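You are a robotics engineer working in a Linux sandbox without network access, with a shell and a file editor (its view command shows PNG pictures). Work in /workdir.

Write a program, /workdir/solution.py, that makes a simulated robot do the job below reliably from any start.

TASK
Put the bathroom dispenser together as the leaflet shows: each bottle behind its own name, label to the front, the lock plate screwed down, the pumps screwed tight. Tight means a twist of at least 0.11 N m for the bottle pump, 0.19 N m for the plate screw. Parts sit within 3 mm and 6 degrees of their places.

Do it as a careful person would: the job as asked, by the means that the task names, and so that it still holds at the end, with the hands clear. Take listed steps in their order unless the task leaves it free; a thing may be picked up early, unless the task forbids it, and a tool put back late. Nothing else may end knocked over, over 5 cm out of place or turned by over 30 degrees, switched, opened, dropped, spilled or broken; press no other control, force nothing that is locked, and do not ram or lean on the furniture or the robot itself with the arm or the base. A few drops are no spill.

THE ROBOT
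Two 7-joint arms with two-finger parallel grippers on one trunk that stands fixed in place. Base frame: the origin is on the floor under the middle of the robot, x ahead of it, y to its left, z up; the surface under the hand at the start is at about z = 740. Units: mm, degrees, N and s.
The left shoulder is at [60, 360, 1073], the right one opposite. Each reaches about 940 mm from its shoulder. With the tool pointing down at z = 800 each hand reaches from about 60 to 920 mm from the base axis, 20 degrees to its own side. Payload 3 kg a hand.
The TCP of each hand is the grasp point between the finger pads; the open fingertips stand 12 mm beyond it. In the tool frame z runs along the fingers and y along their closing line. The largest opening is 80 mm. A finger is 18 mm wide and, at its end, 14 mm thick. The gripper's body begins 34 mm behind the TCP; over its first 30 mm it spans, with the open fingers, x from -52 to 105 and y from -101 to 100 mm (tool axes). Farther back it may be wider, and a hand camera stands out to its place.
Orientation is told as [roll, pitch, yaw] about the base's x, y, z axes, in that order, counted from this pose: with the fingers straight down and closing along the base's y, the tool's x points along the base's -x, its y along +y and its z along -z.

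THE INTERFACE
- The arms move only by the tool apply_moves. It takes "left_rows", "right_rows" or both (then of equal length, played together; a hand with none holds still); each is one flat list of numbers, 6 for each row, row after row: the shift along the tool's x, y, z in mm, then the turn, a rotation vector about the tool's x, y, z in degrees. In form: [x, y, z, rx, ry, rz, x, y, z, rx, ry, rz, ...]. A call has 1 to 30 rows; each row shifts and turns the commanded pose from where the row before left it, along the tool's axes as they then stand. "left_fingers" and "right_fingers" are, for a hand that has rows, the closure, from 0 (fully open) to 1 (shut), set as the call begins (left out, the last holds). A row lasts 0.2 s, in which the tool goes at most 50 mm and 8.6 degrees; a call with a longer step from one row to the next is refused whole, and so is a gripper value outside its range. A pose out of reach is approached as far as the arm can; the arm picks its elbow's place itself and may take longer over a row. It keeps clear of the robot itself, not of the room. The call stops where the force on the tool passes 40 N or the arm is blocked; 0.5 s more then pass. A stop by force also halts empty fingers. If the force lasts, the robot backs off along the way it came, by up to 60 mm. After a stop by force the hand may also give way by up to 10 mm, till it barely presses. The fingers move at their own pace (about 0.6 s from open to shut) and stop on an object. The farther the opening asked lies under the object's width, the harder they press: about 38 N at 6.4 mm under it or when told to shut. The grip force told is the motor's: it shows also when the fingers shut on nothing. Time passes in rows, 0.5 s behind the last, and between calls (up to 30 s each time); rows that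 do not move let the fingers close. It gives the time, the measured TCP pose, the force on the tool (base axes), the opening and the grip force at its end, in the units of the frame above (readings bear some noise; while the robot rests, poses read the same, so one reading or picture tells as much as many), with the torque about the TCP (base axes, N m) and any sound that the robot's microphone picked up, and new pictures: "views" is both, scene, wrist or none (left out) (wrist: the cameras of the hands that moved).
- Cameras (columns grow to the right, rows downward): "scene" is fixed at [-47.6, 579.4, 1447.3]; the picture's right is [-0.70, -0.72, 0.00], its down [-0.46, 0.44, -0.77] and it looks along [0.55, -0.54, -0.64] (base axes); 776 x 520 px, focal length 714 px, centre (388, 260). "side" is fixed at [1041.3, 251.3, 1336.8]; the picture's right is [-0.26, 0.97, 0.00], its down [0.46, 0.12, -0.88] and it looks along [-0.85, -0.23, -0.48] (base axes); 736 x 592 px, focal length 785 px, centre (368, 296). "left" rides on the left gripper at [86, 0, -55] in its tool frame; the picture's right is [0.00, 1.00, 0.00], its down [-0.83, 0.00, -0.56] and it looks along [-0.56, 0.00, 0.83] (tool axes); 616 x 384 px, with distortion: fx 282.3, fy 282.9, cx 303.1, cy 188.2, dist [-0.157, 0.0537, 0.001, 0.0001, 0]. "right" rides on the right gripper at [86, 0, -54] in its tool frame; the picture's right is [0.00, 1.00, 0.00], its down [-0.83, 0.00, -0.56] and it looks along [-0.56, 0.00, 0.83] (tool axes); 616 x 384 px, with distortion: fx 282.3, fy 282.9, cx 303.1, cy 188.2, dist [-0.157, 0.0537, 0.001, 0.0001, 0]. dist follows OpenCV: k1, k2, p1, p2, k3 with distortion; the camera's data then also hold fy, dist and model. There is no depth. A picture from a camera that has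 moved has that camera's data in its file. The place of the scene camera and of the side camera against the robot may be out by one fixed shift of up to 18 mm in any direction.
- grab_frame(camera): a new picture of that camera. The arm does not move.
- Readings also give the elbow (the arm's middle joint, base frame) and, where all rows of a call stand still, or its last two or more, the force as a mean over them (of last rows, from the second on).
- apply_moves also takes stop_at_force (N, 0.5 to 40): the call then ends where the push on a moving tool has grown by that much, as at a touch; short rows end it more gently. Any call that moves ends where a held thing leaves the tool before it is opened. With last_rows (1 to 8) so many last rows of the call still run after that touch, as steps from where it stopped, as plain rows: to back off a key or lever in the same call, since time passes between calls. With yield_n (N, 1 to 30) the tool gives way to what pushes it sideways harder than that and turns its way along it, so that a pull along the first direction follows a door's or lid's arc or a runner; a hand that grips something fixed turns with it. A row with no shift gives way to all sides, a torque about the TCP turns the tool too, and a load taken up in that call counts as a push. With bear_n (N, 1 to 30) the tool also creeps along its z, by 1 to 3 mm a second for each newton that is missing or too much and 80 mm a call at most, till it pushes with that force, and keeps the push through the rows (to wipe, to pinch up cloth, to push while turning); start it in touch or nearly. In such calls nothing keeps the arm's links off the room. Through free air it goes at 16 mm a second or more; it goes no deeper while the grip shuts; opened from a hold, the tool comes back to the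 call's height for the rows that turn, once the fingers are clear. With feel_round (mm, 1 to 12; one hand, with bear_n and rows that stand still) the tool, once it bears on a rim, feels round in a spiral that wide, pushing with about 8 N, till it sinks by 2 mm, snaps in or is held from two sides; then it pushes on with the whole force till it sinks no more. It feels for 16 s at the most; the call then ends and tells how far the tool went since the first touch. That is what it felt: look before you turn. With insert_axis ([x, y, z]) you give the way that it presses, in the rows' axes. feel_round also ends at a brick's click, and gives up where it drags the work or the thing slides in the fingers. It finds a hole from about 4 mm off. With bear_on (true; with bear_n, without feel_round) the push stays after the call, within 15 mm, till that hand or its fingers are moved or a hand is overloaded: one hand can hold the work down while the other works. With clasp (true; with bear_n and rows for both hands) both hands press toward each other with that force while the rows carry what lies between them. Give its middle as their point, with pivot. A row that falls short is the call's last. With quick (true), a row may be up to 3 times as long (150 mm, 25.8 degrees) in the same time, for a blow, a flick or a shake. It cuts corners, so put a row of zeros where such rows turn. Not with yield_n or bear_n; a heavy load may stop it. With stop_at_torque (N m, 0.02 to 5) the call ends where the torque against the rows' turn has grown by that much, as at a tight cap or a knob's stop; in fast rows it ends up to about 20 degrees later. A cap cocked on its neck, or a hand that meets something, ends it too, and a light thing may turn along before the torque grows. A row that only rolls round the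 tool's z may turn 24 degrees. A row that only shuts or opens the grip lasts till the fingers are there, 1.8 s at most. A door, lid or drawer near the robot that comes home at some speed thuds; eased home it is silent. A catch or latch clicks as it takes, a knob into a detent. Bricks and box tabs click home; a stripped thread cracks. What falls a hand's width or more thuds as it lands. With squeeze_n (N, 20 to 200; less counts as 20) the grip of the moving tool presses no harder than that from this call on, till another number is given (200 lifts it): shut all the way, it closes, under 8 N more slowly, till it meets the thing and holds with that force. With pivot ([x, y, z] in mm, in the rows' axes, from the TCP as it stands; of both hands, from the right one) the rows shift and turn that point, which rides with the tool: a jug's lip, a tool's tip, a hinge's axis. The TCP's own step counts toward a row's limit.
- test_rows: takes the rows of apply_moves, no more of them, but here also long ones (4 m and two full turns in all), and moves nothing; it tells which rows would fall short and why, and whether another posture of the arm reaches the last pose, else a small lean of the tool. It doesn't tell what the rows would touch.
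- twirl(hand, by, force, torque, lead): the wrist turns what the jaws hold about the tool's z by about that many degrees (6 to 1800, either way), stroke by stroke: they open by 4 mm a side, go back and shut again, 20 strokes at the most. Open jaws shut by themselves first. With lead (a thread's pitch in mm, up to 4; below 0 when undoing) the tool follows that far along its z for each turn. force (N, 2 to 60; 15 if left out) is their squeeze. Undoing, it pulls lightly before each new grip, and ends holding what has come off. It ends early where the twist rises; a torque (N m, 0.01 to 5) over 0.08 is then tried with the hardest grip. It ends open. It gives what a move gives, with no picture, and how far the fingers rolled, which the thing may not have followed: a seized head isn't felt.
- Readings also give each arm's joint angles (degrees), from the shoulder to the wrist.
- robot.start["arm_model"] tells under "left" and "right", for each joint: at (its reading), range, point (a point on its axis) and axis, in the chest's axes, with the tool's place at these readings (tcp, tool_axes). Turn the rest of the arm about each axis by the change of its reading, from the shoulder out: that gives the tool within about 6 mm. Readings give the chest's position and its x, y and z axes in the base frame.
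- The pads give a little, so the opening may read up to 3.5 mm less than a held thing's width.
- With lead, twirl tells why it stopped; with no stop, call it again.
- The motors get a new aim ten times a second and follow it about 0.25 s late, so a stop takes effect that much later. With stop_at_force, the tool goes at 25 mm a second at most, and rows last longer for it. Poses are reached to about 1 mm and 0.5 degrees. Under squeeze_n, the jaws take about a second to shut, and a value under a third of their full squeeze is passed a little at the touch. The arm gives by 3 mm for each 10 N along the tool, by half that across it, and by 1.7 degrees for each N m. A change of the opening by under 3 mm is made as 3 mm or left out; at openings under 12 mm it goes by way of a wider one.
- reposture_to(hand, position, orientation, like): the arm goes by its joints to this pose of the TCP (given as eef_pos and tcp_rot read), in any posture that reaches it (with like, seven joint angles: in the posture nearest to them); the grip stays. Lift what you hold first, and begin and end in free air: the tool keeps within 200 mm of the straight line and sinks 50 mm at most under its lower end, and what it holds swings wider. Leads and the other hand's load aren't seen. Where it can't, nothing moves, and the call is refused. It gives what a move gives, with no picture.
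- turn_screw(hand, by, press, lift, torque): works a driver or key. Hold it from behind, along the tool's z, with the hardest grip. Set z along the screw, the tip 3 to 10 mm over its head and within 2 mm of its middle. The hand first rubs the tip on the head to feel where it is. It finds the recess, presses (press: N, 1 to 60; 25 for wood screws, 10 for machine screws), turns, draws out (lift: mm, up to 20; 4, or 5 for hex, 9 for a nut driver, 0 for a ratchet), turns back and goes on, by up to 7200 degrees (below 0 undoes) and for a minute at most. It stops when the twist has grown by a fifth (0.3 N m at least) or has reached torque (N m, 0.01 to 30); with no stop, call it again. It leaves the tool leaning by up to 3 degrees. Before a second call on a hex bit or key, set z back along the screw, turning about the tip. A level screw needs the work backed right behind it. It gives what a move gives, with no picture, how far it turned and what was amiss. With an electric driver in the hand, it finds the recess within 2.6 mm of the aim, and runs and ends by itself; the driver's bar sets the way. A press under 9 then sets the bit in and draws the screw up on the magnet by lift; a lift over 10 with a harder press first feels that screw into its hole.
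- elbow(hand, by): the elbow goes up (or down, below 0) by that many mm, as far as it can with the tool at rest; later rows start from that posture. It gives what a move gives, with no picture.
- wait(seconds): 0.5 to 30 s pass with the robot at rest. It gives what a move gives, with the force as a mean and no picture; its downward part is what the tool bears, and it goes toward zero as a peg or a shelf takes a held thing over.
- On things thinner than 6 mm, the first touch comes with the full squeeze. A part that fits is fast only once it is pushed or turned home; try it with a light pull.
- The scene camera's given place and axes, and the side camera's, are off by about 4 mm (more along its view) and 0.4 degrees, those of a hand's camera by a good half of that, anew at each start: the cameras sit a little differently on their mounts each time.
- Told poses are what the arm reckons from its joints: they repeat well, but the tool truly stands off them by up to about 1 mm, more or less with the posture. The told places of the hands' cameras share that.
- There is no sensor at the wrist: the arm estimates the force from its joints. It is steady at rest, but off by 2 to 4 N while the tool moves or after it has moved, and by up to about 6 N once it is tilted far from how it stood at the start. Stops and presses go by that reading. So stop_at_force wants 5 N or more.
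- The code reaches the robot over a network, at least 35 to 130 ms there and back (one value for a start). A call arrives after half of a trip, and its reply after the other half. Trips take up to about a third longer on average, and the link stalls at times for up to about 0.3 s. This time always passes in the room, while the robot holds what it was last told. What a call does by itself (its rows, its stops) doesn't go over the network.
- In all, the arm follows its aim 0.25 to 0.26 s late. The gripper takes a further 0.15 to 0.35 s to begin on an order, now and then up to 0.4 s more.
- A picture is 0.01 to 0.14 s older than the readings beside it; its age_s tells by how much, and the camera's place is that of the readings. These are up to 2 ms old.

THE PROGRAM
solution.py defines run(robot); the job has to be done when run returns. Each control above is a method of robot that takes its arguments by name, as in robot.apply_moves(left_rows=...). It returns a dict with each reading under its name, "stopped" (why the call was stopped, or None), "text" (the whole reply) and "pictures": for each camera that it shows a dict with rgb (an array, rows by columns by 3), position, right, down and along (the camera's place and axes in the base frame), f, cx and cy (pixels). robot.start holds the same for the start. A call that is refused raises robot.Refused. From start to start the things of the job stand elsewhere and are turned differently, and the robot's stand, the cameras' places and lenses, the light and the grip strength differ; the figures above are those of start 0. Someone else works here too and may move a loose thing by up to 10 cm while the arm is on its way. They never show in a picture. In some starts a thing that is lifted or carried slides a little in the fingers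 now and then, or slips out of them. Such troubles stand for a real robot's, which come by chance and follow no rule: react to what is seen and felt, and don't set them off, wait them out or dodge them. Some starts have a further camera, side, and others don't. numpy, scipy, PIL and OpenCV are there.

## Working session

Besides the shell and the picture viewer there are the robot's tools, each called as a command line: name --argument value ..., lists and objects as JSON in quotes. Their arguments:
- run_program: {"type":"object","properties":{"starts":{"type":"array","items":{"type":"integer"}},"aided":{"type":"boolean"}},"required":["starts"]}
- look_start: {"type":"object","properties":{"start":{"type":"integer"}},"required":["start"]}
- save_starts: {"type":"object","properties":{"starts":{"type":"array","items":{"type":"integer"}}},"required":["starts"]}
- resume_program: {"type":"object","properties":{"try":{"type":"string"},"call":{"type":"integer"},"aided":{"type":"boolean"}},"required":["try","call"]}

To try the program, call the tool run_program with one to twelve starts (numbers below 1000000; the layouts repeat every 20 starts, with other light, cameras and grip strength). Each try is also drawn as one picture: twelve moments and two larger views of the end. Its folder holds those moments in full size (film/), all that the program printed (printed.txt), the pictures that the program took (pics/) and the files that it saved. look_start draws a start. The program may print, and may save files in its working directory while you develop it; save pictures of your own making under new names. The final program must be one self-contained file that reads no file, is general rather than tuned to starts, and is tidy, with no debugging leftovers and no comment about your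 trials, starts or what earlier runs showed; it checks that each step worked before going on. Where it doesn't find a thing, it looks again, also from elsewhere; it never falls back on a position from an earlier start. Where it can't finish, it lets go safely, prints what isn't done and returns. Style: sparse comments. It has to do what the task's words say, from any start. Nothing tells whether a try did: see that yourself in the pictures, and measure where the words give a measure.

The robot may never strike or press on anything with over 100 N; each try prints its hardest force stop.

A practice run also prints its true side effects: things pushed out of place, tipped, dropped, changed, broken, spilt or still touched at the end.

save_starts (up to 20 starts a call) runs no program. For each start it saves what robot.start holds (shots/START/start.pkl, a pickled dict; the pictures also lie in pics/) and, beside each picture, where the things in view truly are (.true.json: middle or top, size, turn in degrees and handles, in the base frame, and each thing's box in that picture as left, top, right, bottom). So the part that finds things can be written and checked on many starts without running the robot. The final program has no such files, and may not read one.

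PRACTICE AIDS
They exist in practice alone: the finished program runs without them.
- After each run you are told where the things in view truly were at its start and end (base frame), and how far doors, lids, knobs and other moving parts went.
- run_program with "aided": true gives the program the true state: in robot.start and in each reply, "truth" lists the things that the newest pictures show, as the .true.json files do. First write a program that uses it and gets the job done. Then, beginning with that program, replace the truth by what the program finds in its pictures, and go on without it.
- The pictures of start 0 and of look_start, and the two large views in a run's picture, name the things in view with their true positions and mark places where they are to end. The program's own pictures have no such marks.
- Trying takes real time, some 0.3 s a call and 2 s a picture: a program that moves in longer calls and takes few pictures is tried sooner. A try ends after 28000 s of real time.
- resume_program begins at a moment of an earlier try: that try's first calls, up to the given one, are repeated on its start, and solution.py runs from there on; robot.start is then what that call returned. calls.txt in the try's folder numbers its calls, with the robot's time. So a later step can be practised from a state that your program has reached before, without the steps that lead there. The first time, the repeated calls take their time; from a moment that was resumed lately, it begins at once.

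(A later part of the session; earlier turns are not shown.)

```bash
cd /workdir; cat dev/src/g_job.py
```

```text
# ---------------------------------------------------------------- moving things

APPROACH = 130.0
STEEP = 58.0
Plan = namedtuple("Plan", "cost hand grasp")


def anything(hand, grasp):
    return 0.0


def turned(seat):
    """A seat for a round thing, at all yaws."""
    return [Thing(None, compose(seat.local, upright((0, 0, 0), yaw)), carrier=seat.carrier) for yaw in range(0, 360, 30)]


def room_between(given, taken):
    """The gap between two hands while a thing passes from one grasp to the other."""
    shapes = [Thing(gripper(round(opening)), backed(given.pose, back))
              for opening, back in ((given.width, 0), (given.opening, 0), (given.opening, 40))]
    obstacles = Obstacles(shapes)
    return min(obstacles.clearance(gripper(taken.opening), backed(taken.pose, back)) for back in (0, 30, 60))


class Mover(Finder):
    """Chooses hands and grasps, and takes things up. A purpose tells what it costs to go on with a hand and a grasp."""

    def to_seats(self, thing, seats, tilt=None, only=None):
        """With a tilt, rough grasps will do too, as long as the hand ends up leaning no more than that."""
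        obstacles = self.scene.obstacles(thing)

        def purpose(hand, grasp):
            if only not in (None, hand) or grasp.rough and not tilt:
                return np.inf
            poses = [compose(seat.pose, grasp.pose) for seat in seats]
            poses = [pose for pose in poses if -pose[1][2, 2] > np.cos(np.radians(tilt or 90))]
            return hand.ease(poses, [grasp] * len(poses), obstacles).min(initial=np.inf)

        return purpose

    def to_hands(self, wanted):
        def purpose(hand, grasp):
            gap = max((room_between(grasp, end) for end in wanted.get(hand.other, ())), default=0)
            return 3 * ramp(-gap, -12, -4) if gap > 4 else np.inf

        return purpose

    def plan(self, thing, purpose, start=None, grasps=None):
        """The easiest hand and grasp for a purpose, or None."""
        ghost, obstacles = Thing(thing.model, start or thing.pose), self.scene.obstacles(thing)
        grasps = [grasp for grasp in grasps or self.scene.grasps(ghost) if -grip_on(ghost, grasp)[1][2, 2] > 0.5]
        tools, itself, best = [grip_on(ghost, grasp) for grasp in grasps], Obstacles([ghost]), Plan(np.inf, None, None)
        for hand in self.hands:
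            if not hand.load:
                costs = hand.ease(tools, grasps, obstacles) + [grasp.cost for grasp in grasps]
                for i in np.argsort(costs):
                    if costs[i] < best.cost and itself.clearance(gripper(grasps[i].opening), tools[i]) > 1:
                        best = min(best, Plan(costs[i] + purpose(hand, grasps[i]), hand, grasps[i]), key=lambda plan: plan.cost)
        return best if best.hand else None

    def take(self, thing, plan):
        if not plan:
            for hand in self.hands:
                hand.misses.clear()
            raise Trouble(f"no hand can get at the {thing.name}")
        plan.hand.other.park()
        plan.hand.pick(thing, plan.grasp)
        return plan.hand

    def free_spots(self, thing, lying):
        """Groups of seats on open parts of the board, the nearest and roomiest first."""
        model, obstacles = thing.model, self.scene.obstacles(thing)
        tall = obstacles.cloud[obstacles.cloud[:, 2] > self.scene.floor + 45]
        stances = [(tilt, height) for tilt, height, _ in model.stances
                   if (tilt[2, 2] < 0.7) == lying and abs(height + (model.corners @ tilt[2]).min()) < 3]
        spots = carry(self.board.pose, lattice(np.linspace(-90, 90, 5), np.arange(-270, 271, 45), 0))

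        def remoteness(spot):
            return norm((spot - thing.middle)[:2]) - 8 * min(120, np.linalg.norm((tall - spot)[:, :2], axis=1).min())

        for spot in sorted(spots, key=remoteness):
            turns = [(spin(Z * yaw) @ self.board.R @ tilt, height) for yaw in range(0, 360, 45) for tilt, height in stances]
            seats = [Thing(model, (at_height(spot - R @ model.middle, self.scene.floor + height), R)) for R, height in turns]
            seats = [seat for seat in seats if self.scene.on_board(seat.corners).all()
                     and obstacles.clearance(model, raised(seat.pose, 10)) > 8]
            if seats:
                yield seats

    def open_spot(self):
        """A point of bare board near its middle, with room round it."""
        cloud = self.scene.obstacles().cloud[:, :2]
        spots = carry(self.board.pose, lattice(np.linspace(-60, 90, 6), np.arange(-240, 241, 30), 0))
        return min(spots, key=lambda spot: norm(spot - self.board.p) - 8 * min(70, np.linalg.norm(cloud - spot[:2], axis=1).min()))

    def set_down(self, hand, seats):
        thing, seat = hand.load, hand.easiest(seats)
        if seat.carrier:
            return hand.put_in(seat, 15 - thing.model.corners[:, 2].min(), 4)
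        hand.other.park()
        hand.bring(raised(hand.holding_at(seat.pose), 25))
        if hand.lower(seat.pose) > 8 and not seat.lies:
            raise Trouble(f"the {thing.name} does not come to stand on the board")
        hand.leave(None)
        thing.pose, thing.found = seat.pose, not seat.lies
        hand.withdraw(min(80, hand.width + 18))

    def put_aside(self, hand):
        """Leaves a hand's load where it is safe."""
        thing = hand.load
        holes = [turned(seat) for seat in self.seats(thing) if thing in self.pumps + self.screws and self.is_free(seat, thing)]
        for stops in itertools.chain(holes, self.free_spots(thing, False), self.free_spots(thing, True)):
            if np.isfinite(self.to_seats(thing, stops, STEEP)(hand, hand.grasp)):
                return self.set_down(hand, stops)
        raise Trouble(f"there is no room to put the {thing.name} down")

    def stand_up(self, thing, stops):
        self.set_down(self.fetch(thing, self.to_seats(thing, stops, STEEP)), stops)
        self.find(thing)

    def rough_grasps(self, thing):
        """The most promising ways to get hold of a thing at all."""
        grasps = self.scene.grasps(thing) + (self.scene.snatches(thing) if thing.tipped else [])
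        obstacles, tools = self.scene.obstacles(thing), [grip_on(thing, grasp) for grasp in grasps]
        costs = np.min([hand.ease(tools, grasps, obstacles) for hand in self.hands], axis=0) + [grasp.cost for grasp in grasps]
        grasps = [grasps[i] for i in np.argsort(costs)[:50] if np.isfinite(costs[i])]
        return [self.scene.centred(thing, grasp, obstacles) if grasp.start else grasp for grasp in grasps]

    def shift(self, thing, purpose):
        """Moves a thing to where it can be taken up for a purpose."""
        grasps, options = self.rough_grasps(thing), []
        for stops in itertools.islice(self.free_spots(thing, thing.tipped), 14 if grasps else 0):
            for stop in stops:
                onward = self.plan(thing, purpose, stop.pose)
                if onward:
                    options.append((onward.cost + norm(stop.p - thing.p) / 300, stop))
        best = None
        for cost, stop in sorted(options, key=lambda option: option[0]):
            plan = (not best or cost < best[0] - 2) and self.plan(thing, self.to_seats(thing, [stop], STEEP), grasps=grasps)
            if plan and (not best or cost + plan.cost < best[0]):
                best = cost + plan.cost, plan, stop
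        if best:
            self.set_down(self.take(thing, best[1]), [best[2]])
            self.find(thing)

    def drag(self, screw, purpose):
        """Pinches a hemmed-in screw any way round, and draws it along the board to where it can be taken up."""
        obstacles, grasp, ground = self.scene.obstacles(screw), Grasp(None, 26, 0), screw.corners[:, 2].min()
        starts, costs = [], []
        for yaw, lean, offset in itertools.product(range(0, 360, 15), (0, 22, -22, 42, -42), lattice((0, -6, 6), (0, -3, 3), 0)):
            R = pointing(yaw, lean)
            ends = FINGER_ENDS @ R.T
            p = screw.middle + pointing(yaw) @ offset - ends[ends[:, 2] < ends[:, 2].min() + 1].mean(0)
            starts.append((at_height(p, ground + 0.7 - ends[:, 2].min()), R))
            costs.append(norm(offset) / 5 + abs(lean) / 20)
        costs = {hand: hand.ease(starts, [grasp] * len(starts), obstacles) + costs for hand in self.hands if not hand.load}
        hand = min(costs, key=lambda hand: costs[hand].min())
        p, R = starts[costs[hand].argmin()]

        def room(way):
            free = min(obstacles.clearance(gripper(16), (p + share * way, R)) for share in np.linspace(0.1, 1, 8))
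            spot = screw.middle + way
            return (free > 1) * self.scene.on_board(ring(spot, 25, 4)).all() * min(60, np.linalg.norm(obstacles.cloud - spot, axis=1).min())

        ways = [way for length in (25, 45, 70, 110) for way in ring(0 * Z, length, 16) if np.isfinite(costs[hand].min()) and room(way)]
        ways.sort(key=lambda way: norm(way) / 5 - room(way))
        for way in itertools.islice((way for way in ways if self.plan(screw, purpose, (screw.p + way, screw.R))), 1):
            hand.other.park()
            hand.reach(drawn((p, R), 30), grasp.opening)
            hand.settle(drawn((p, R), 25))
            hand.sink((p, R), step=2.5)
            hand.grip(0, 20)
            hand.sink((hand.pose[0] + way + Z, R))
            hand.withdraw(grasp.opening)
            screw.pose = screw.p + way, screw.R
            self.find(screw)

    def shed(self, hand):
        """Lets a screw that sits askew in the fingers down on the bare board."""
        screw, spot = hand.load, self.open_spot()
        tools = [(spot + Z * FINGERTIP, pointing(yaw)) for yaw in range(0, 360, 30)]
        tool = tools[np.argmin(hand.ease([raised(tool, 1) for tool in tools], [Grasp(None, 30, 0)] * len(tools), self.scene.obstacles()))]
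        hand.reach(raised(tool, 22))
        hand.sink(raised(tool, 1), 8, 1.5)
        hand.leave(None)
        screw.pose, screw.found = upright(spot), False
        hand.withdraw(30)

    def fetch(self, thing, purpose):
        """Takes a thing up for a purpose, first moving it to a better place if need be."""
        if thing.held:
            if np.isfinite(purpose(thing.carrier, thing.carrier.grasp)):
                return thing.carrier
            self.put_aside(thing.carrier)
            self.find(thing)
        plan = self.plan(thing, purpose)
        if not plan:
            if thing in self.screws:
                self.drag(thing, purpose)
            else:
                self.shift(thing, purpose)
            plan = self.plan(thing, purpose)
        return self.take(thing, plan)

    def meetings(self, thing, grips):
        """Poses of a thing in mid-air for two hands at these poses in its frame, the easiest first."""
        axes = [grips[hand][1][:, 2] for hand in self.hands]
        middle = np.mean([grips[hand][0] for hand in self.hands], axis=0)
        level = Rotation.align_vectors([(0, 1, -1), (0, -1, -1)], axes)[0].as_matrix()
        poses = []
        for x, y, yaw, lean in itertools.product((380, 430, 480), (-60, 0, 60), (0, 25, -25), (0, 15, -15)):
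            R = spin(Z * yaw) @ spin(X * lean) @ level
            pose = vec(x, y, 0) - R @ middle, R
            parts = [Thing(thing.model, pose)] + [Thing(gripper(80), compose(pose, grips[hand])) for hand in self.hands]
            poses.append((pose[0] + Z * (self.scene.ceiling + 10 - min(part.corners[:, 2].min() for part in parts)), R))
        rooms = [hand.room([backed(compose(pose, grips[hand]), back) for pose in poses])
                 for hand in self.hands for back in (0, APPROACH)]
        leaflet = Obstacles([self.scene.leaflet])
        for room, pose in sorted(zip(np.min(rooms, axis=0), poses), key=lambda pair: -pair[0]):
            if room > 5 and all(leaflet.clearance(gripper(80), compose(pose, grip)) > 20 for grip in grips.values()):
                yield room, pose

    def hand_over(self, thing, grasps):
        """Passes a held thing to the other hand, which takes it by one of the grasps."""
        giver, taker = thing.carrier, thing.carrier.other
        held = inverse(thing.local)
        options = []
        for grasp in grasps:
            gap = room_between(giver.grasp._replace(pose=held), grasp)
            for room, pose in itertools.islice(self.meetings(thing, {giver: held, taker: grasp.pose}), int(gap > 3)):
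                options.append((min(room, 25) + min(gap, 15) - 5 * grasp.cost, grasp, pose))
        if not options:
            raise Trouble(f"the {thing.name} can't be passed to the {taker.name} hand")
        _, grasp, pose = max(options, key=lambda option: option[0])

        def before(back):
            return backed(compose(thing.pose, grasp.pose), back)

        taker.park()
        giver.reach(giver.holding_at(pose))
        taker.reach(before(APPROACH), grasp.opening)
        for back in (60, 0):
            taker.check(thing)
            if taker.sink(before(back)):
                raise Trouble(f"the fingers met something on their way to the {thing.name}")
        taker.close_on(thing, grasp)
        giver.load = None
        giver.grip(giver.grasp.opening)
        giver.go(backed(giver.aim, APPROACH), step=20.0)
        giver.park()
        taker.feel_load()


# ---------------------------------------------------------------- the job

TRIES = 8
STROKE = 186.5
SCREW_TWIST, PUMP_TWIST = 0.28, 0.17


def turn_since(before, after):
    """How far the tool has turned clockwise, seen from above."""
    return wrap(swing_twist(before)[1] - swing_twist(after)[1] - 90) + 90


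def seat_over(points, z):
    """The pose whose y axis runs from the last point to the first."""
    return upright(at_height(np.mean(points, axis=0), z), heading(points[0] - points[-1]) - 90)


class Job(Mover):

    def __init__(self, link):
        super().__init__(link)
        self.done = set()
        self.screw_in, self.pump_on, self.to_turn = {}, {}, {}
        self.driver_home, self.driver_side = None, None

    def seat_bottle(self, bottle):
        seat = self.holder.seat(0, self.pocket[bottle], POCKET_FLOOR)
        for thing in (self.holder, *(other for other in self.bottles if other not in self.done and other is not bottle), bottle):
            self.find(thing)
        if bottle.fallen:
            self.stand_up(bottle, [stop for stops in itertools.islice(self.free_spots(bottle, False), 4) for stop in stops])
        if not bottle.held:
            self.read_label(bottle)
        self.fetch(bottle, self.to_seats(bottle, [seat])).put_in(seat, POCKET_RIM - POCKET_FLOOR + 18, 18)
        bottle.pose = seat.pose
        view = self.look_at_side(bottle, 0)
        if not self.scene.shows(bottle, [view]):
            raise Trouble(f"the {bottle.name} does not stand in its pocket")
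        bottle.pose = seat.pose
        if self.faces(bottle, [view]).get(0, 1) < PRINTED / 2:
            self.labelled.discard(bottle)
            raise Trouble(f"the {bottle.name} does not show its label")
< truncated lines 297-386 >
...ew.p, view, "screw's head", 0.6), screw.R
        except Trouble:
            self.shed(hand)
            raise
        return norm((screw.p - self.plate.at(0, y, 0))[:2]) > 0.5

    def start_screw(self, y):
        """Puts a screw in. One that lies is first stood up in the post that a level hand gets at."""
        screw = self.spare(self.screws, self.screw_in, self.plate.at(0, y, 0))
        self.find(screw)
        upending = screw.fallen
        hand = self.set_screw(screw, max(POSTS) if upending else y)
        if upending:
            hand.leave(self.plate)
            hand.withdraw(hand.grasp.opening)
            plan = y == max(POSTS) and self.plan(screw, anything)
            if not plan:
                return
            hand = plan.hand
            hand.other.park()
            hand.grab(screw, plan.grasp)
        hand.leave(self.plate)
        self.run_down(hand, screw, y)
        hand.withdraw(hand.grasp.opening)

    def run_down(self, hand, screw, y):
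        """Turns a screw in with the fingers, then feels how far its head stands proud."""
        hand.press(4); st(hand, "pressed")
        for _ in range(3):
            hand.twirl(760, SCREW_PITCH); st(hand, "twirled")
            if hand.width < 8:
                raise Trouble("the screw does not stay in its hole")
        hand.go(backed(hand.aim, 10), step=8.0)
        hand.grip(0)
        head = self.plate.at(0, y, PLATE_THICKNESS + SCREW_HEAD)
        hand.sink((head + Z * (FINGERTIP - 7), hand.aim[1]), 6, 1.5)
        proud = hand.pose[0][2] - FINGERTIP - head[2]; log("proud", proud)
        screw.pose = upright(head + Z * np.clip(proud, 0, SCREW_LOOSE - SCREW_HEAD))
        if not -2.5 < proud < 3.5:
            raise Trouble("the screw does not go down its thread")
        self.screw_in[y] = screw

    def stroke_start(self, hand, screw):
        """The yaw from which the wrist can turn a whole stroke clockwise."""
        return hand.yaw_for(screw.p, hand.WRIST_MID) + STROKE / 2

    def driving_room(self, hand, screw):
        start = self.stroke_start(hand, screw)
        return hand.room([(screw.p + Z * 220, pointing(start - turn)) for turn in np.linspace(0, STROKE, 4)]).min()

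    def take_driver(self, screw):
        """Brings the screwdriver end-on into a hand that can turn the screw."""
        rooms = {hand: min(self.driving_room(hand, screw) for screw in self.screws if screw not in self.done) for hand in self.hands}
        users = [hand for hand in self.hands if rooms[hand] > 10] or [max(self.hands, key=lambda h: self.driving_room(h, screw))]
        log("rooms", list(rooms.values()))
        if self.driver.held and (self.driver.carrier.other if self.driver.crosswise else self.driver.carrier) not in users:
            self.return_driver()
        if not self.driver.held:
            self.find(self.driver)
            self.driver_home = self.driver_home or Thing(None, self.driver.pose)
            self.driver_side = self.fetch(self.driver, self.to_hands(dict.fromkeys(users, DRIVER.grasps))).grasp
        if self.driver.crosswise:
            self.hand_over(self.driver, DRIVER.grasps)
        return self.driver.carrier

    def return_driver(self):
        if not self.driver.held:
            self.find(self.driver)
            self.fetch(self.driver, self.to_seats(self.driver, [self.driver_home], STEEP))
        if not self.driver.crosswise:
            self.hand_over(self.driver, [self.driver_side])
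        self.driver.carrier.put_in(self.driver_home, 15, 9)
        if not self.confirm(self.driver):
            raise Trouble("the screwdriver does not lie where it was put")
        self.driver_home = None

    @property
    def tip(self):
        """The tip of the held screwdriver, in the tool's frame."""
        return carry(self.driver.local, DRIVER_TIP)

    def shift_tip(self, tip):
        """Swings and slides the screwdriver in the fingers so that its tip is here."""
        R = spin(swing_between(self.driver.local[1][:, 2], unit(tip))) @ self.driver.local[1]
        self.driver.local = tip - R @ DRIVER_TIP, R

    def locate_bit(self, hand, tool):
        """Looks at the screwdriver's bit against the bare board."""
        hand.reach(tool)
        view = hand.view()
        hand.check(self.driver, view)
        view.moving.clear()
        tip = self.driver.at(*DRIVER_TIP)
        bits = [Thing(BIT, (tip + x * hand.pose[1][:, 0], self.driver.R), "bit") for x in (0, -2, 2, -4, 4)]
        bit = max(bits, key=lambda bit: fit(bit, [view], (), vec(4, 2, 0, 0, 0, 0), hand.pose[1]))
        if bit.match < GOOD_MATCH:
            raise Trouble("the screwdriver's bit is not where it was")
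        self.shift_tip(carry(inverse(hand.pose), bit.p))

    def locate_head(self, hand, screw):
        view = hand.view()
        hand.check(self.plate, view)
        in_hole = screw.local
        if fit(screw, [view], [self.plate], vec(2, 2, 0, 0, 0, 0), reaches=(3, 2, 2)) < GOOD_MATCH:
            screw.local = in_hole

    def gauge_bit(self, hand):
        """Touches the plate with the bit, which tells how far along the camera's ray it is."""
        hand.press(4, 5)
        eye, tip = hand.lens.mount[0], self.tip
        deeper = self.driver.at(*DRIVER_TIP)[2] - self.plate.at(0, 0, PLATE_THICKNESS)[2]
        if abs(deeper) > 8:
            raise Trouble("the screwdriver's bit does not reach the plate where it should")
        self.shift_tip(tip + (tip - eye) * deeper / (tip - eye)[2])

    def stroke(self, hand):
        """Turns the screwdriver as far as the wrist goes. Returns whether the screw holds against it."""
        def turn(rows, step, rest=0, **options):
            return hand.play([[0, 0, 0, *unit(self.tip) * step]] * rows + [STILL] * rest, pivot=self.tip, bear_n=9, **options)

        start = hand.pose[1]
        for _ in range(3):
            left = STROKE - turn_since(start, hand.pose[1])
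            stopped = left > 12 and turn(int(left / 6.2), 6.2, stop_at_torque=0.35); self.say("turn %s left %.0f" % (bool(stopped), left))
            if not stopped:
                break
            twists = [0]
            while len(twists) < 6:
                turn(1, 3, 2); self.say("step")
                twists.append(hand.read("torque")[2])
                if np.mean(twists[-2:]) > SCREW_TWIST:
                    return True
        return False

    def draw_bit(self, hand):
        """Eases the twist, so that the bit comes out without lifting the holder."""
        axis = unit(self.tip)
        for _ in range(4):
            hand.play([[0, 0, 0, *axis * -3], STILL], pivot=self.tip)
            hand.play([[*axis * -5.5, 0, 0, 0]] * 2 + [STILL] * 2); self.say("lift")
            if hand.read("wrist_force")[2] > -5:
                break
            hand.play([[*axis * 7, 0, 0, 0]])

    def say(self, tag):
        hand = self.driver.carrier; screw = min(self.screws, key=lambda s: norm(s.p - hand.pose[0]))
        log("@", tag, self.driver.at(*DRIVER_TIP) - screw.p, "tip", self.tip, "Tz", hand.read("torque")[2], "F", hand.read("wrist_force"), vs_truth(screw))

    def tighten_screw(self, y):
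        screw = self.screw_in[y]
        hand = self.take_driver(screw)
        start = pointing(self.stroke_start(hand, screw))
        beside = 11 * start[:, 1] * np.sign(start[:, 1] @ (self.plate.p - screw.p))
        screw.pose = self.plate.seat(0, y, PLATE_THICKNESS + SCREW_HEAD).pose

        def at(point):
            R = spin(swing_between(start @ unit(self.tip), -Z)) @ start
            return point - R @ self.tip, R

        hand.other.park()
        self.locate_bit(hand, at(self.open_spot() + Z * 40))
        hand.reach(at(screw.p + beside + Z * 14))
        self.locate_head(hand, screw)
        hand.settle(at(screw.p + beside + Z * 2), self.tip)
        self.gauge_bit(hand); self.say("plate")
        for shift in (0, 0, 1.2, -1.2, 0, 0):
            hand.go(at(screw.p + beside + Z * 5))
            self.locate_head(hand, screw)
            hand.settle(at(screw.p + shift * start[:, 0] + Z * 3), self.tip, 0.25); self.say("over")
            hand.press(9, 5); self.say("down")
            tight = self.stroke(hand)
            self.draw_bit(hand)
            if tight:
                self.done.add(screw)
                return hand.go(hand.above(raised(hand.aim, 25)), step=10.0)
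        raise Trouble("the screw does not get tight")

    def set_pump(self, bottle):
        """Stands a pump in a bottle. It will be tight after whole turns, so its nozzle has to point to the front now."""
        seat = bottle.seat(0, 0, BOTTLE_HEIGHT + PUMP_LOOSE, yaw=wrap(self.holder.yaw - bottle.yaw))
        pump = self.spare(self.pumps, self.pump_on, bottle.p)
        self.find(pump)
        if pump.fallen:
            self.stand_up(pump, turned(seat))
        if not pump.held:
            self.read_nozzle(pump)
        for _ in range(3):
            self.fetch(pump, self.to_seats(pump, [seat])).put_in(seat, PUMP_TUBE - PUMP_LOOSE + 10, 3)
            pump.pose = upright(at_height(pump.p, seat.p[2]), pump.yaw)
            self.read_nozzle(pump)
            if abs(wrap(pump.yaw - self.holder.yaw)) < 3.5:
                break
        self.pump_on[bottle], self.to_turn[pump] = pump, 360 * PUMP_TURNS

    def turn_pump(self, hand, pump):
        """One stroke on the collar. At the thread's end it goes on a little, and returns the twist felt there."""
        angle, last = np.clip(self.to_turn[pump], 20, 180), self.to_turn[pump] < 190
        start = min((pointing(pump.yaw + half) for half in (0, 180)),
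                    key=lambda R: abs(hand.wrist_angle(pump.p, R) - hand.side * angle / 2 - hand.WRIST_MID))
        over = pump.p + Z * 50, start
        if norm(hand.aim[0] - over[0]) > 10:
            hand.reach(over, 50)
        hand.go(over)
        hand.check(pump)
        hand.settle((pump.p + Z * 50, start))
        if hand.sink((pump.p, start), step=8.0):
            raise Trouble("the fingers met something on their way to the pump")
        if hand.grip(0, PUMP.squeeze) < 28:
            raise Trouble("the pump was not gripped well")
        top, twists = hand.press(4, 2), [0]
        hand.roll(angle, 20, bear_n=4, stop_at_torque=0.8)
        for _ in range(4 * last):
            hand.play([[0, 0, 0, 0, 0, 4], STILL], bear_n=4)
            twists.append(hand.read("torque")[2])
        sunk, turned = top - hand.pose[0][2], turn_since(start, hand.pose[1]); log("@ stroke", sunk, turned, twists)
        self.to_turn[pump] -= turned
        pump.pose = pump.p - Z * PUMP_PITCH * turned / 360, spin(Z * -turned) @ pump.R
        hand.grip(50)
        hand.go((pump.p + Z * 50, hand.aim[1]), step=20.0)
        if turned > 150 and sunk < 0.2 * PUMP_PITCH:
            self.to_turn[pump] += turned
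            raise Trouble("the pump does not go down its thread")
        return np.mean(twists[-3:])

    def tighten_pump(self, bottle):
        """It is tight when the wrist feels the twist and the nozzle stays behind the fingers."""
        pump = self.pump_on[bottle]
        hand = min(self.hands, key=lambda hand: norm(bottle.p - hand.shoulder) + 0.3 * norm(bottle.p - hand.aim[0]))
        hand.other.park()
        for _ in range(12):
            twist = self.turn_pump(hand, pump)
            if self.to_turn[pump] < 0:
                lag = self.read_nozzle(pump); log("@ lag", lag, twist, vs_truth(pump))
                if lag > 7 and twist > PUMP_TWIST:
                    return self.done.add(pump)
        raise Trouble("the pump does not get tight")

    def pending(self):
        """The steps that are still to do, in their order. The plate is taken before the middle bottle hems it in."""
        if not self.pocket:
            yield "find the parts", self.survey
        first, middle, last = sorted(self.bottles, key=lambda bottle: self.pocket.get(bottle, 0))
        for bottle in (first, last, middle):
            if bottle is middle and self.plate not in self.done and (self.plate.crosswise or not self.plate.held):
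                yield "take the lock plate", self.take_plate
            if bottle not in self.done:
                yield f"seat the {bottle.name}", partial(self.seat_bottle, bottle)
        if self.plate not in self.done:
            yield "lay the lock plate", self.lay_plate
        for side, y in zip(("right", "left"), sorted(POSTS)):
            if y not in self.screw_in:
                yield f"put in the {side} screw", partial(self.start_screw, y)
        for side, y in zip(("right", "left"), sorted(POSTS)):
            if self.screw_in.get(y) not in self.done:
                yield f"tighten the {side} screw", partial(self.tighten_screw, y)
        if self.driver_home:
            yield "put the screwdriver back", self.return_driver
        for bottle in (first, middle, last):
            if bottle not in self.pump_on:
                yield f"put a pump on the {bottle.name}", partial(self.set_pump, bottle)
            if self.pump_on.get(bottle) not in self.done:
                yield f"tighten the pump on the {bottle.name}", partial(self.tighten_pump, bottle)
        if self.board not in self.done:
            yield "clear the hands", self.clear

    def clear(self):
        for hand in self.hands:
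            hand.park()
        self.done.add(self.board)

    def let_go(self, hand):
        if hand.load is self.driver:
            self.return_driver()
        else:
            self.put_aside(hand)

    def recover(self, afresh):
        """Brings both hands into free air and takes stock. To begin afresh, they put down what they were working with."""
        for hand in sorted(self.hands, key=lambda hand: bool(hand.load)):
            hand.retreat()
        for hand in self.hands:
            if hand.load:
                hand.find_load()
        if self.pocket:
            self.find(self.holder)
        for hand in self.hands:
            if afresh and hand.load and (hand.load is not self.plate or self.done.issuperset(self.bottles)):
                self.let_go(hand)

    def assemble(self):
        tries, failed = Counter(), None
        while max(tries.values(), default=0) < TRIES:
            name = "take stock"
            try:
                if failed:
                    self.recover(afresh=tries[failed] % 3 == 0)
                name, step = next(self.pending(), (None, None))
                if not step:
                    return
                checkpoint(self, name)
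                step()
                failed = None
            except Trouble as trouble:
                print(f"Could not {name}: {trouble}.")
                tries[name] += 1
                failed = name

    def give_up(self):
        """Puts down what the hands hold and takes them away, as far as that can be done."""
        for action in (Hand.retreat, self.let_go, Hand.park):
            for hand in self.hands:
                if hand.load or action != self.let_go:
                    with suppress(Trouble):
                        action(hand)
```

```bash
cd /workdir; sed -n 296,390p dev/src/g_job.py
```

```text
            raise Trouble(f"the {bottle.name} does not show its label")
        self.done.add(bottle)

    def plate_seats(self):
        return [self.holder.seat(0, 0, POST_HEIGHT, yaw=yaw) for yaw in (0, 180)]

    def take_plate(self):
        self.find(self.plate)
        only = None if self.done.issuperset(self.bottles) else self.right
        self.fetch(self.plate, self.to_seats(self.plate, self.plate_seats(), only=only))

    def measure_tops(self):
        """Locates the holder by its posts. Returns the middles of the necks, in the holder's frame."""
        def tops():
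            return ([self.holder.at(0, y, POST_HEIGHT) for y in POSTS],
                    [self.holder.at(0, y, POCKET_FLOOR + BOTTLE_HEIGHT) for y in POCKETS])

        self.find(self.holder)
        hand = self.plate.carrier.other
        hand.other.park()
        view = hand.look_at(np.vstack(tops()), self.holder, distances=(200, 240))
        hand.check(self.holder, view)
        self.holder.pose = seat_over([centre_of(POST_TOP, top, view, "post") for top in tops()[0]], self.holder.p[2])
        return carry(inverse(self.holder.pose), [centre_of(MOUTH, top, view, "neck") for top in tops()[1]])

    def lay_plate(self):
        hand, necks = self.plate.carrier, self.measure_tops()
        log("  necks", *necks)
        seat = hand.easiest(self.plate_seats())
        over_necks = Thing(None, compose(seat_over(necks, POST_HEIGHT), (0 * Z, seat.local[1])), carrier=self.holder)
        height = necks[0][2] - POST_HEIGHT
        hand.hover(over_necks, height + 6)
        for _ in range(3):
            view = hand.view()
            hand.check(self.plate, view)
            view.moving.clear()
            guess = min(carry(self.holder.pose, necks), key=lambda neck: norm(neck - view.eye[0]))
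            error = centre_of(MOUTH, guess, view, "neck") - guess
            self.holder.pose = self.holder.p + error, self.holder.R
            hand.settle(raised(hand.holding_at(over_necks.pose), height + 6), self.plate.local[0])
            if norm(error) < 1.5:
                break
        hand.lower_in(raised(over_necks.pose, height - 9), 5, np.inf)
        if not hand.sink(raised(hand.holding_at(seat.pose), 6), 15, 3.0):
            hand.settle(raised(hand.holding_at(seat.pose), 6), self.plate.local[0])
        hand.lower_in(seat.pose, 7)
        hand.leave(self.holder)
        hand.withdraw(hand.grasp.opening)
        self.plate.pose = seat.pose
        if not self.confirm(self.plate):
            raise Trouble("the lock plate does not lie on its posts")
        self.done.add(self.plate)

    def spare(self, things, used, place):
        """The handiest of the things that are not used up."""
        def handiness(thing):
            plan = thing.found and not thing.held and self.plan(thing, anything)
            away = norm((thing.p - place)[:2])
            return not thing.held, not thing.found, away > 10, not plan, thing.fallen, away + 50 * (plan.cost if plan else 0)

        return min((thing for thing in things if thing not in used.values()), key=handiness)

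    def set_screw(self, screw, y):
        """Stands a screw in a post. Returns the hand, which still holds it."""
        seats = turned(self.plate.seat(0, y, PLATE_THICKNESS + SCREW_LOOSE))
        hand = self.fetch(screw, self.to_seats(screw, seats, 105))
        seat, depth = hand.easiest(seats), SCREW_LENGTH - SCREW_LOOSE
        hand.hover(seat, depth + 7)
        self.gauge_screw(hand, raised((seat.p + 8 * unit(at_height(self.plate.p, seat.p[2]) - seat.p), seat.R), depth))
        for look in range(4):
            hand.settle(raised(hand.holding_at(seat.pose), depth + 5), screw.local[0], 0.3)
            if look == 3 or not self.aim_screw(hand, y):
                break
        hand.lower_in(seat.pose, 1.1, 3)
        return hand

    def gauge_screw(self, hand, beside):
        """Touches the plate beside the hole, which tells how far the screw stands out of the fingers."""
        hand.go(raised(hand.holding_at(beside), 6))
        gap = hand.lower(beside)
        hand.load.pose = raised(hand.load.pose, -gap)
        hand.shift(Z * 5)

    def aim_screw(self, hand, y):
        """Locates the plate's hole and the held screw's recess. Returns whether the two have to be lined up anew."""
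        screw, view, hole = hand.load, hand.view(), self.plate.at(0, y, PLATE_THICKNESS)
        with suppress(Trouble):
            self.plate.pose = self.plate.p + centre_of(HOLE, hole, view, "screw hole", SURE_MATCH) - hole, self.plate.R
        view.moving.clear()
        try:
            screw.pose = centre_of(HOLE, screw.p, view, "screw's head", 0.6), screw.R
        except Trouble:
            self.shed(hand)
            raise
        return norm((screw.p - self.plate.at(0, y, 0))[:2]) > 0.5
```

```bash
cd /workdir; cat dev/src/e_hands.py
```

```text
# ---------------------------------------------------------------- hands in the scene

PARKED, APART = 540.0, 270.0
ACROSS = PARKED - APART
SHUT = 0.8


@lru_cache(None)
def leaning(lean, half):
    return spin(Y * (90 + lean)) @ spin(Z * half)


class Scene:
    """The things on the board, as last seen."""

    def __init__(self):
        self.floor = TABLE_HEIGHT + BOARD_THICKNESS
        self.board = Thing(BOARD, upright((470, 0, self.floor)), "board", False)
        self.things = []
        self.fixtures = self.add(FIXTURES, "stands", self.board)
        self.leaflet = self.add(LEAFLET, "leaflet", self.board)

    def add(self, model, name, carrier=None):
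        self.things.append(Thing(model, upright((0, 0, 0)), name, False, carrier))
        return self.things[-1]

    def resting(self, *but):
        return [thing for thing in self.things if thing.found and not thing.held and thing not in but]

    @property
    def ceiling(self):
        tops = [thing.corners[:, 2].max() for thing in self.resting(self.leaflet)]
        return max([self.floor + POCKET_FLOOR + BOTTLE_HEIGHT, *tops]) + 22

    def on_board(self, points, margin=0.0):
        return np.all(np.abs(carry(inverse(self.board.pose), points)[:, :2]) < BOARD_HALF + margin, axis=1)

    def over_ground(self, points):
        """How far the lowest point is above the board, or above the table beside it."""
        return (points[:, 2] - self.floor + BOARD_THICKNESS * ~self.on_board(points, 8)).min()

    def obstacles(self, *but):
        return Obstacles(self.resting(*but))

    def way_down(self, model, tool, obstacles):
        """The least gap round a hand on its way down to a pose."""
        gap = Obstacles.FAR * (self.over_ground(carry(tool, model.corners)) > 0)
        for height in (4, 15, 35, 70):
            if gap > 2:
                gap = min(gap, obstacles.clearance(model, drawn(tool, height)))
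        return gap

    def across(self, thing, side):
        """The grasps at one station of a fallen thing."""
        roll = heading(thing.R.T @ -Z)
        if thing.model in BOTTLES.values():
            roll -= wrap(roll, 90)
        rolled = spin(Z * roll)
        for lean, half in itertools.product(side.leans, (0, 180)):
            R = rolled @ leaning(lean, half)
            p = Z * side.station - R[:, 2] * side.back
            p += thing.R[2] * max(0, 0.6 - self.over_ground(carry(compose(thing.pose, (p, R)), FINGER_ENDS)))
            yield Grasp((p, R), side.opening, side.width, abs(lean) / 40, True)

    def grasps(self, thing):
        if thing.tipped:
            return [grasp for side in thing.model.sides for grasp in self.across(thing, side)]
        return thing.model.grasps

    def snatches(self, thing):
        """Grasps that start beside or askew of a hemmed-in thing, which the fingers then drag into line."""
        obstacles, cloud, grasps = self.obstacles(thing), carry(thing.pose, thing.model.cloud), []
        aside, ends = unit(np.cross(Z, thing.R[:, 2])), thing.model.corners[:, 2]
        for station, skew, offset in itertools.product(np.arange(ends.min(), ends.max() + 2, 6), range(-40, 41, 10), range(-30, 31, 10)):
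            pivot, ghosts = thing.at(0, 0, station), []
            for share in (0.5, 1):
                S = spin(Z * skew * share)
                ghosts.append(Thing(thing.model, (pivot + share * offset * aside + S @ (thing.p - pivot), S @ thing.R)))
            if all(obstacles.clearance(thing.model, raised(ghost.pose, 5)) > 0 for ghost in ghosts) or not (skew or offset):
                for grasp in self.across(ghosts[1], Side(station, 0, 0, (0, 20, -20, 40, -40), 4)):
                    tool = compose(ghosts[1].pose, grasp.pose)
                    local = carry(inverse(tool), cloud)
                    opening = 10 * int(np.abs(local[np.abs(local[:, 0]) < 14, 1]).max(initial=0) / 5 + 2)
                    cost = grasp.cost + abs(skew) / 40 + abs(offset) / 40 + (station > ends.max() - 20) + (station < ends.min() + 5)
                    if opening <= 80:
                        grasps.append(grasp._replace(opening=opening, cost=cost, start=compose(inverse(thing.pose), tool)))
        return grasps

    def centred(self, thing, grasp, obstacles):
        """A snatch, begun a little to one side where the hand has more room."""
        (p, R), model, itself = grip_on(thing, grasp), gripper(grasp.opening), Obstacles([thing])
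        nudges = sorted(itertools.product((-4, -2, 0, 2, 4), repeat=3), key=norm)
        tool = max(((p + (x, y, 0), spin(Z * 1.2 * yaw) @ R) for x, y, yaw in nudges),
                   key=lambda tool: min(10, self.way_down(model, tool, obstacles), 3 * itself.clearance(model, tool)))
        return grasp._replace(start=compose(inverse(thing.pose), tool))

    def refit(self, thing, views, reaches=NEAR):
        """Fits a thing in the ways that it can have moved where it is, with no more play than it needs."""
        if thing.model is SCREW and not thing.carrier:
            return fit_area(thing, views, self.resting(thing))
        tries, frame = [(thing.pose, FLAT if thing.fallen else thing.model.standing)], LEVEL
        if thing.held:
            plays = thing.model.in_hand if views[0].lens is thing.carrier.lens else [IN_OTHER_HAND]
            tries = [(thing.pose, play) for play in plays] + [(raised(thing.pose, -slide), plays[-1]) for slide in (6, 12)]
            frame = thing.carrier.pose[1] @ spin(Y * heading(thing.local[1][::-2, 2]))
        best = -np.inf, None
        for start, play in tries:
            if best[0] < SURE_MATCH:
                thing.pose = start
                match = fit(thing, views, self.resting(), play, frame, reaches)
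                best = (match, thing.pose) if match > best[0] + 0.1 else best
        thing.pose = best[1]
        for thing.pose in thing.doubles if 0.35 < best[0] < 0.92 else ():
            match = fit(thing, views, self.resting(), FLAT, LEVEL, reaches)
            best = (match, thing.pose) if match > best[0] + 0.06 else best
        thing.match, thing.pose = best
        return thing.match

    def shows(self, thing, views):
        """Whether the views show a thing about where it should be. If so, its pose is refined."""
        if thing.held and not thing.model.in_hand:
            return True
        before = thing.pose
        for reaches in (NEAR, WIDE):
            if self.refit(thing, views, reaches) > GOOD_MATCH:
                return True
            thing.pose = before
        return False


class Obstacles:
    FAR = 30.0

    def __init__(self, things):
        self.cloud = np.vstack([np.zeros((0, 3))] + [carry(thing.pose, thing.model.cloud) for thing in things])

    def clearance(self, model, pose):
        """The gap round a model at a pose."""
        local, gap = carry(inverse(pose), self.cloud), self.FAR
        local = local[np.all((local > model.corners.min(0) - gap) & (local < model.corners.max(0) + gap), axis=1)]
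        for solid in model.solids:
            near = np.all((local > solid.corners.min(0) - gap) & (local < solid.corners.max(0) + gap), axis=1)
            gap = solid.distance(local[near]).min(initial=gap)
            if gap < 0:
                break
        return gap


def grip_on(thing, grasp):
    """The tool's pose as the fingers begin to shut."""
    return compose(thing.pose, grasp.start or grasp.pose)


class Hand(Arm):
    """An arm with its camera and its load, which keeps clear of the scene."""

    def __init__(self, link, name, scene):
        super().__init__(link, name)
        self.scene, self.other = scene, None
        self.lens = Lens(link.now["pictures"][name], self.pose)
        self.load, self.grasp, self.misses = None, None, []

    @property
    def body(self):
        return Thing(gripper(round(self.width)), self.pose)

    def parts(self, tool):
        """The hand and its load with the tool at a pose."""
        load = [Thing(self.load.model, compose(tool, self.load.local))] if self.load else []
        return [Thing(gripper(round(self.width)), tool), *load]

    def above(self, pose, extra=0.0):
        """The pose, raised till hand and load are over everything on the board."""
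        lowest = min(part.corners[:, 2].min() for part in self.parts(pose))
        return raised(pose, max(0, self.scene.ceiling + extra - lowest))

    def reach(self, pose, opening=None):
        """Up, across and down to a pose. The way across rises where it nears the leaflet."""
        if -self.side * pose[0][1] > ACROSS:
            self.other.park(pose[0][1])
        leaflet = Obstacles([self.scene.leaflet] * self.scene.leaflet.found)
        for extra in range(0, 161, 20):
            start, goal = self.above(self.aim, extra), self.above(pose, extra)
            way = self.path(start, goal, self.read("joint angles")[6], 40, 20)[0]
            parts = [part for tool in way for part in self.parts(tool)]
            if all(part.corners[:, 2].min() > self.scene.ceiling - 8 and leaflet.clearance(part.model, part.pose) > 8
                   for part in parts):
                break
        goals = [start] * (norm(start[0] - self.aim[0]) > 2) + [goal] + [pose] * (norm(goal[0] - pose[0]) > 0.1)
        if opening is not None and abs(opening - self.width) > 3:
            self.go(*goals[:1])
            self.go(*goals[1:] or goals, opening=opening)
        else:
            self.go(*goals)
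        self.feel_load()

    def is_clear(self, goals, obstacles):
        """Whether hand and load pass through these poses with room to spare."""
        wrist = self.wrist_angle(*goals[0], self.read("joint angles")[6])
        for start, goal in zip(goals, goals[1:]):
            way, wrist = self.path(start, goal, wrist, 20, 12)
            for part in (part for tool in way for part in self.parts(tool)):
                if part.corners[:, 2].min() < self.scene.floor + 15 or obstacles.clearance(part.model, part.pose) < 11:
                    return False
        return self.room(goals).min() > 3

    def bring(self, pose):
        """Like `reach`, but round things rather than over them, so that the load can't fall far."""
        if -self.side * pose[0][1] > ACROSS:
            self.other.park(pose[0][1])
        obstacles, all_known = self.scene.obstacles(), all(thing.found for thing in self.scene.things)
        for level in (65, 95, 125) if all_known else ():
            start, goal = (self.above(end, self.scene.floor + level - self.scene.ceiling) for end in (self.aim, pose))
            turns = np.vstack([goal[0], *(ring(goal[0], radius) for radius in (60, 100, 170))])
            for turn in sorted(turns[self.scene.on_board(turns, -30)], key=lambda p: norm(p - start[0]) + norm(p - goal[0])):
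                if self.is_clear([start, (turn, goal[1]), goal], obstacles):
                    self.go(start, (turn, goal[1]), goal, pose, step=30.0)
                    return self.feel_load()
        self.reach(pose)

    def park(self, y=0.0):
        """Makes room for the other hand, where it is and at this y. A load stays over the board."""
        if self.load:
            spot = np.maximum(self.scene.board.at(-30, self.side * 250, 0), (420, -np.inf, 0))
            pose = self.above((spot, self.aim[1]))
        else:
            out = max(ACROSS, self.side * y, self.side * self.other.aim[0][1]) + APART
            pose = vec(400, self.side * out, 1090), pointing(0)
        if norm(pose[0] - self.aim[0]) > 15:
            self.reach(pose, None if self.load else 80)

    def ease(self, poses, grasps, obstacles):
        """What it costs to come down to each pose, open for its grasp; infinite where that can't be done."""
        costs, fair = np.full(len(poses), np.inf), {}
        for i, ((p, R), grasp) in enumerate(zip(poses, grasps)):
            across, wrist = -self.side * p[1], p - WRIST_BACK * R[:, 2]
            from_own = min(norm((point - self.shoulder)[:2]) for point in (p, wrist))
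            missed = sum(norm(p - miss[0]) < 20 and norm(R - miss[1]) < 0.6 for miss in self.misses)
            if (across < ACROSS + 110 * (not self.other.load) and norm((wrist - self.other.shoulder)[:2]) > 225
                    and from_own > 265 and R[2, 2] < 0.3 and R[2, 0] > -0.9 and missed < 2):
                gap = self.scene.way_down(gripper(grasp.opening), (p, R), obstacles)
                if gap > 2:
                    fair[i] = (ramp(across, 0, ACROSS) + 1.5 * (across > ACROSS) + 3 * ramp(-from_own, -310, -265)
                               + 4 * ramp(-gap, -10, -2) + 2 * missed)
        if fair:
            ends, top = [poses[i] for i in fair], self.scene.ceiling + 110
            rooms = self.room(ends + [(at_height(p, max(p[2] + 30, top)), R) for p, R in ends]).reshape(2, -1).min(0)
            costs[list(fair)] = np.where(rooms > 3, list(fair.values()) + 1.5 * ramp(-rooms, -18, -3), np.inf)
        return costs

    # looking

    def in_the_way(self, tool):
        moving = {self.other.body: self.other.pose}
        if self.other.load:
            moving[self.other.load] = self.other.load.pose
        if self.load:
            moving[self.load] = compose(tool, self.load.local)
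        return moving

    def view(self):
        self.play([STILL], views="wrist")
        return View(self.link.now["pictures"][self.name], self.lens, self.pose, self.width, self.in_the_way(self.pose))

    def view_from(self, pose):
        """A view from a pose, or from as near to it as the arm reaches."""
        inward = unit(at_height(self.shoulder, pose[0][2]) - pose[0])
        poses = [(pose[0] + inward * distance, pose[1]) for distance in range(0, 241, 20)]
        self.reach(poses[np.argmax(self.room(poses) > 8)])
        return self.view()

    def viewpoint(self, at, distance, yaw, pitch=0.0, aside=0.0):
        R = pointing(yaw, pitch)
        ray = R @ spin(Y * -25) @ spin(X * aside) @ Z
        p = at - ray * distance - R @ self.lens.mount[0]
        return p + ray * (self.above((p, R))[0][2] - p[2]) / ray[2], R

    def look_at(self, points, subject=None, unlike=(), facing=None, distances=(200, 290), pitches=(0, 18, -14)):
        """A view of the points, from the nearest place that shows most of them from a new side."""
        centre, others = points.mean(0), self.scene.resting()
        leans = [(0, 0), (0, 30), (0, -30)] if self.load else [(pitch, 0) for pitch in pitches]
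        poses = [self.viewpoint(centre, distance, yaw, *lean)
                 for distance in distances for yaw in range(0, 360, 30) for lean in leans]
        leaflet = Obstacles([self.scene.leaflet] * self.scene.leaflet.found)
        here, wrist = self.aim[0], self.read("joint angles")[6]
        options = []
        for pose, room in zip(poses, self.room(poses)):
            if room > 8 and self.side * pose[0][1] > -ACROSS:
                sight = Sight(self.lens, pose, self.width, self.in_the_way(pose))
                side = unit(sight.eye[0] - centre)
                cost = norm(pose[0] - here) / 3000 + abs(self.wrist_angle(*pose) - wrist) / 2000
                cost += norm(sight.eye[0] - centre) / 1000 + ramp(-room, -28, -8) / 4
                cost += max([ramp(side @ unit(view.eye[0] - centre), 0.7, 1) / 2 for view in unlike], default=0)
                behind = points + (points - sight.eye[0]) * (points[:, 2:] - self.scene.floor) / (sight.eye[0] - points)[:, 2:]
                cost += 0.3 * np.mean(~self.scene.on_board(behind))
                cost += 0 if facing is None else ramp(-side @ facing, -0.55, -0.2)
                options.append((cost, sight))
        best, chosen = np.inf, None
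        for cost, sight in sorted(options, key=lambda option: option[0]):
            if cost < best and all(leaflet.clearance(part.model, part.pose) > 20 for part in self.parts(sight.hand.pose)):
                cost += 1 - sight.sees(points, others, subject).mean()
                if cost < best:
                    best, chosen = cost, sight.hand.pose
        if chosen is None:
            raise Trouble(f"the {self.name} hand can't look there")
        self.reach(chosen)
        return self.view()

    def check(self, thing, view=None):
        """Refines a thing's pose from where the hand is. A doubt that another look has cleared is not raised twice."""
        view, axis = view or self.view(), thing.R[:, 2]
        in_view = view.sees(thing.marks, self.scene.resting(), thing).mean() > 0.3
        if in_view and not self.scene.shows(thing, [view]):
            if thing.doubted is None or norm(thing.doubted - thing.local[0]) > 3:
                thing.doubted = thing.local[0]
                thing.phantoms += [thing.middle] * (thing.carrier is None)
                raise Trouble(f"the {thing.name} is not where it was")
        if axis @ thing.R[:, 2] < 0:
            raise Trouble(f"the {thing.name} lies the other way round")

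    # handling

    @property
    def load_slid(self):
        return abs(self.width - self.grasp.width) > 3 or self.width < SHUT

    def feel_load(self):
        if self.load and self.load_slid:
            raise Trouble(f"the {self.load.name} slipped in the fingers")

    def span(self, local):
        """How wide the load is between the pads, at this pose in the tool's frame."""
        x, y, z = carry(local, self.load.model.cloud).T
        between = y[(np.abs(x) < 9.5) & (z > -8) & (z < FINGERTIP)]
        return np.ptp(between) if len(between) else 0.0

    def find_load(self):
        """Finds the load again where it has slid in the fingers. If they now hold another part of it, the grasp is rough."""
        thing, views, slid = self.load, [self.view()], self.load_slid
        if not slid and self.scene.shows(thing, views):
            return
        (p, R), down, step = thing.local, self.pose[1].T @ -Z, min(6, np.ptp(thing.model.corners[:, 2]) / 8)
        slides = [n * step for n in range(-1, 11) if abs(self.span((p + n * step * down, R)) - self.width - 1) < 4]
        likeliest = np.median(slides) if slid and slides else 0
        best = GOOD_MATCH, (p + likeliest * down, R)
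        for x, slide, tilt in itertools.product((0, -1, 1), slides[:5] or [0], (0, -8, 8, -16, 16, -26, 26)):
            thing.local = spin(Y * tilt) @ (p + slide * down) + step * x * X, spin(Y * tilt) @ R
            match = fit(thing, views, self.scene.resting(), SLID, self.pose[1])
            match -= 0.03 * norm([x, (slide - likeliest) / step, tilt / 10])
            best = (match, thing.local) if match > best[0] else best
        thing.local, thing.doubted = best[1], None
        rough = self.grasp.rough or slid and thing.model is not DRIVER
        self.grasp = self.grasp._replace(pose=inverse(thing.local), width=self.width, rough=rough)

    def retreat(self):
        """Leaves whatever it was at, into free air, in the usual posture."""
        self.play([STILL] * 3)
        if not self.load:
            self.grip(min(80, self.width + 18))
            meeting = self.other.load and norm(self.other.pose[0] - self.pose[0]) < 220
            self.play(self.rows([backed(self.aim, 100 if meeting else 20)], 8.0))
        elif self.width < SHUT:
            self.load.found = False
            self.leave(None)
        self.play(self.rows([self.above(self.aim, 30)], 15.0))
        if abs(self.read("joint angles")[2] - self.seed(*self.aim)[2]) > 60:
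            with suppress(Trouble):
                self.unwind(*self.above(self.aim, 100))
        if not self.load:
            self.grip(80)

    def close_on(self, thing, grasp):
        off = self.pose[1].T @ (grip_on(thing, grasp)[0] - self.pose[0])
        width = self.grip(0, thing.model.squeeze)
        if not (3 < width < grasp.opening - 5 if grasp.start else grasp.width - 4.5 < width < grasp.width + 2):
            self.grip(grasp.opening)
            raise Trouble(f"the {thing.name} was not gripped well")
        p, R = inverse(grasp.pose)
        thing.carrier, thing.local = self, (p + off * (1, 0, 1), R)
        self.load, self.grasp = thing, grasp._replace(width=width)

    def grab(self, thing, grasp):
        def over():
            return drawn(grip_on(thing, grasp), drop)

        drop = thing.corners[:, 2].max() + 24 - grip_on(thing, grasp)[0][2]
        self.misses.append(grip_on(thing, grasp))
        self.reach(self.above(over()), grasp.opening)
        self.check(thing)
        self.go(over())
        self.check(thing)
        self.settle(over())
        if self.sink(grip_on(thing, grasp)) and self.pose[0][2] > grip_on(thing, grasp)[0][2] + 1.5:
            raise Trouble(f"the fingers met something on their way to the {thing.name}")
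        self.close_on(thing, grasp)
        self.misses.pop()

    def pick(self, thing, grasp):
        self.grab(thing, grasp)
        self.shift(Z * 20, step=8.0)
        self.feel_load()

    def holding_at(self, pose):
        """The tool's pose that puts the load at this pose."""
        return compose(pose, inverse(self.load.local))

    def easiest(self, seats):
        """The seat that the load is most easily put on."""
        poses = [self.holding_at(seat.pose) for seat in seats]
        costs = self.ease(poses, [self.grasp] * len(poses), self.scene.obstacles())
        if not np.isfinite(costs.min()):
            raise Trouble(f"the {self.name} hand can't put the {self.load.name} in its place")
        return seats[np.argmin(costs + [norm(rotvec_of(R.T @ self.aim[1])) / 1000 for _, R in poses])]

    def hover(self, seat, height):
        """Brings the load over a seat, looking at the load and at what it is to go on."""
        self.other.park()
        if self.load.model in BOTTLES.values():
            self.bring(raised(self.holding_at(seat.pose), height + 10))
        else:
            self.reach(self.above(self.holding_at(seat.pose)))
        for _ in range(2):
            view = self.view()
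            self.check(self.load, view)
            if seat.carrier in self.scene.things and not self.scene.shows(seat.carrier, [view]):
                self.check(seat.carrier.carrier or seat.carrier, view)
            self.settle(raised(self.holding_at(seat.pose), height), self.load.local[0])

    def lower(self, pose, force=8.0):
        """Lowers the load till it rests. Returns how far it stays above the pose."""
        tool = self.holding_at(pose)
        if self.aim[0][2] < tool[0][2] + 16 or not self.sink(raised(tool, 4), force):
            self.sink(raised(tool, -9), force, 1.5)
        self.feel_load()
        return self.load.p[2] - pose[0][2]

    def lower_in(self, pose, slack=2.0, depth=5.0):
        """Lowers the load into its place, feeling round for the opening where it stands on a rim."""
        gap, before = self.lower(pose), np.inf
        while slack < gap < before - 2:
            self.play([STILL] * 2, bear_n=6, feel_round=4, insert_axis=(self.aim[1].T @ -Z).tolist())
            before, gap = gap, self.lower((at_height(self.load.p, pose[0][2]), self.load.R))
        if not -depth < gap <= slack:
            raise Trouble(f"the {self.load.name} does not come to rest in its place")

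    def leave(self, onto):
        self.load.pass_to(onto)
        self.load = None

    def withdraw(self, opening):
        self.grip(opening)
        self.go(backed(self.aim, 20), step=8.0)
        self.go(self.above(self.aim))

    def put_in(self, seat, height, slack=2.0):
        self.hover(seat, height)
        self.lower_in(seat.pose, slack)
        self.leave(seat.carrier)
        self.withdraw(self.grasp.opening)
```

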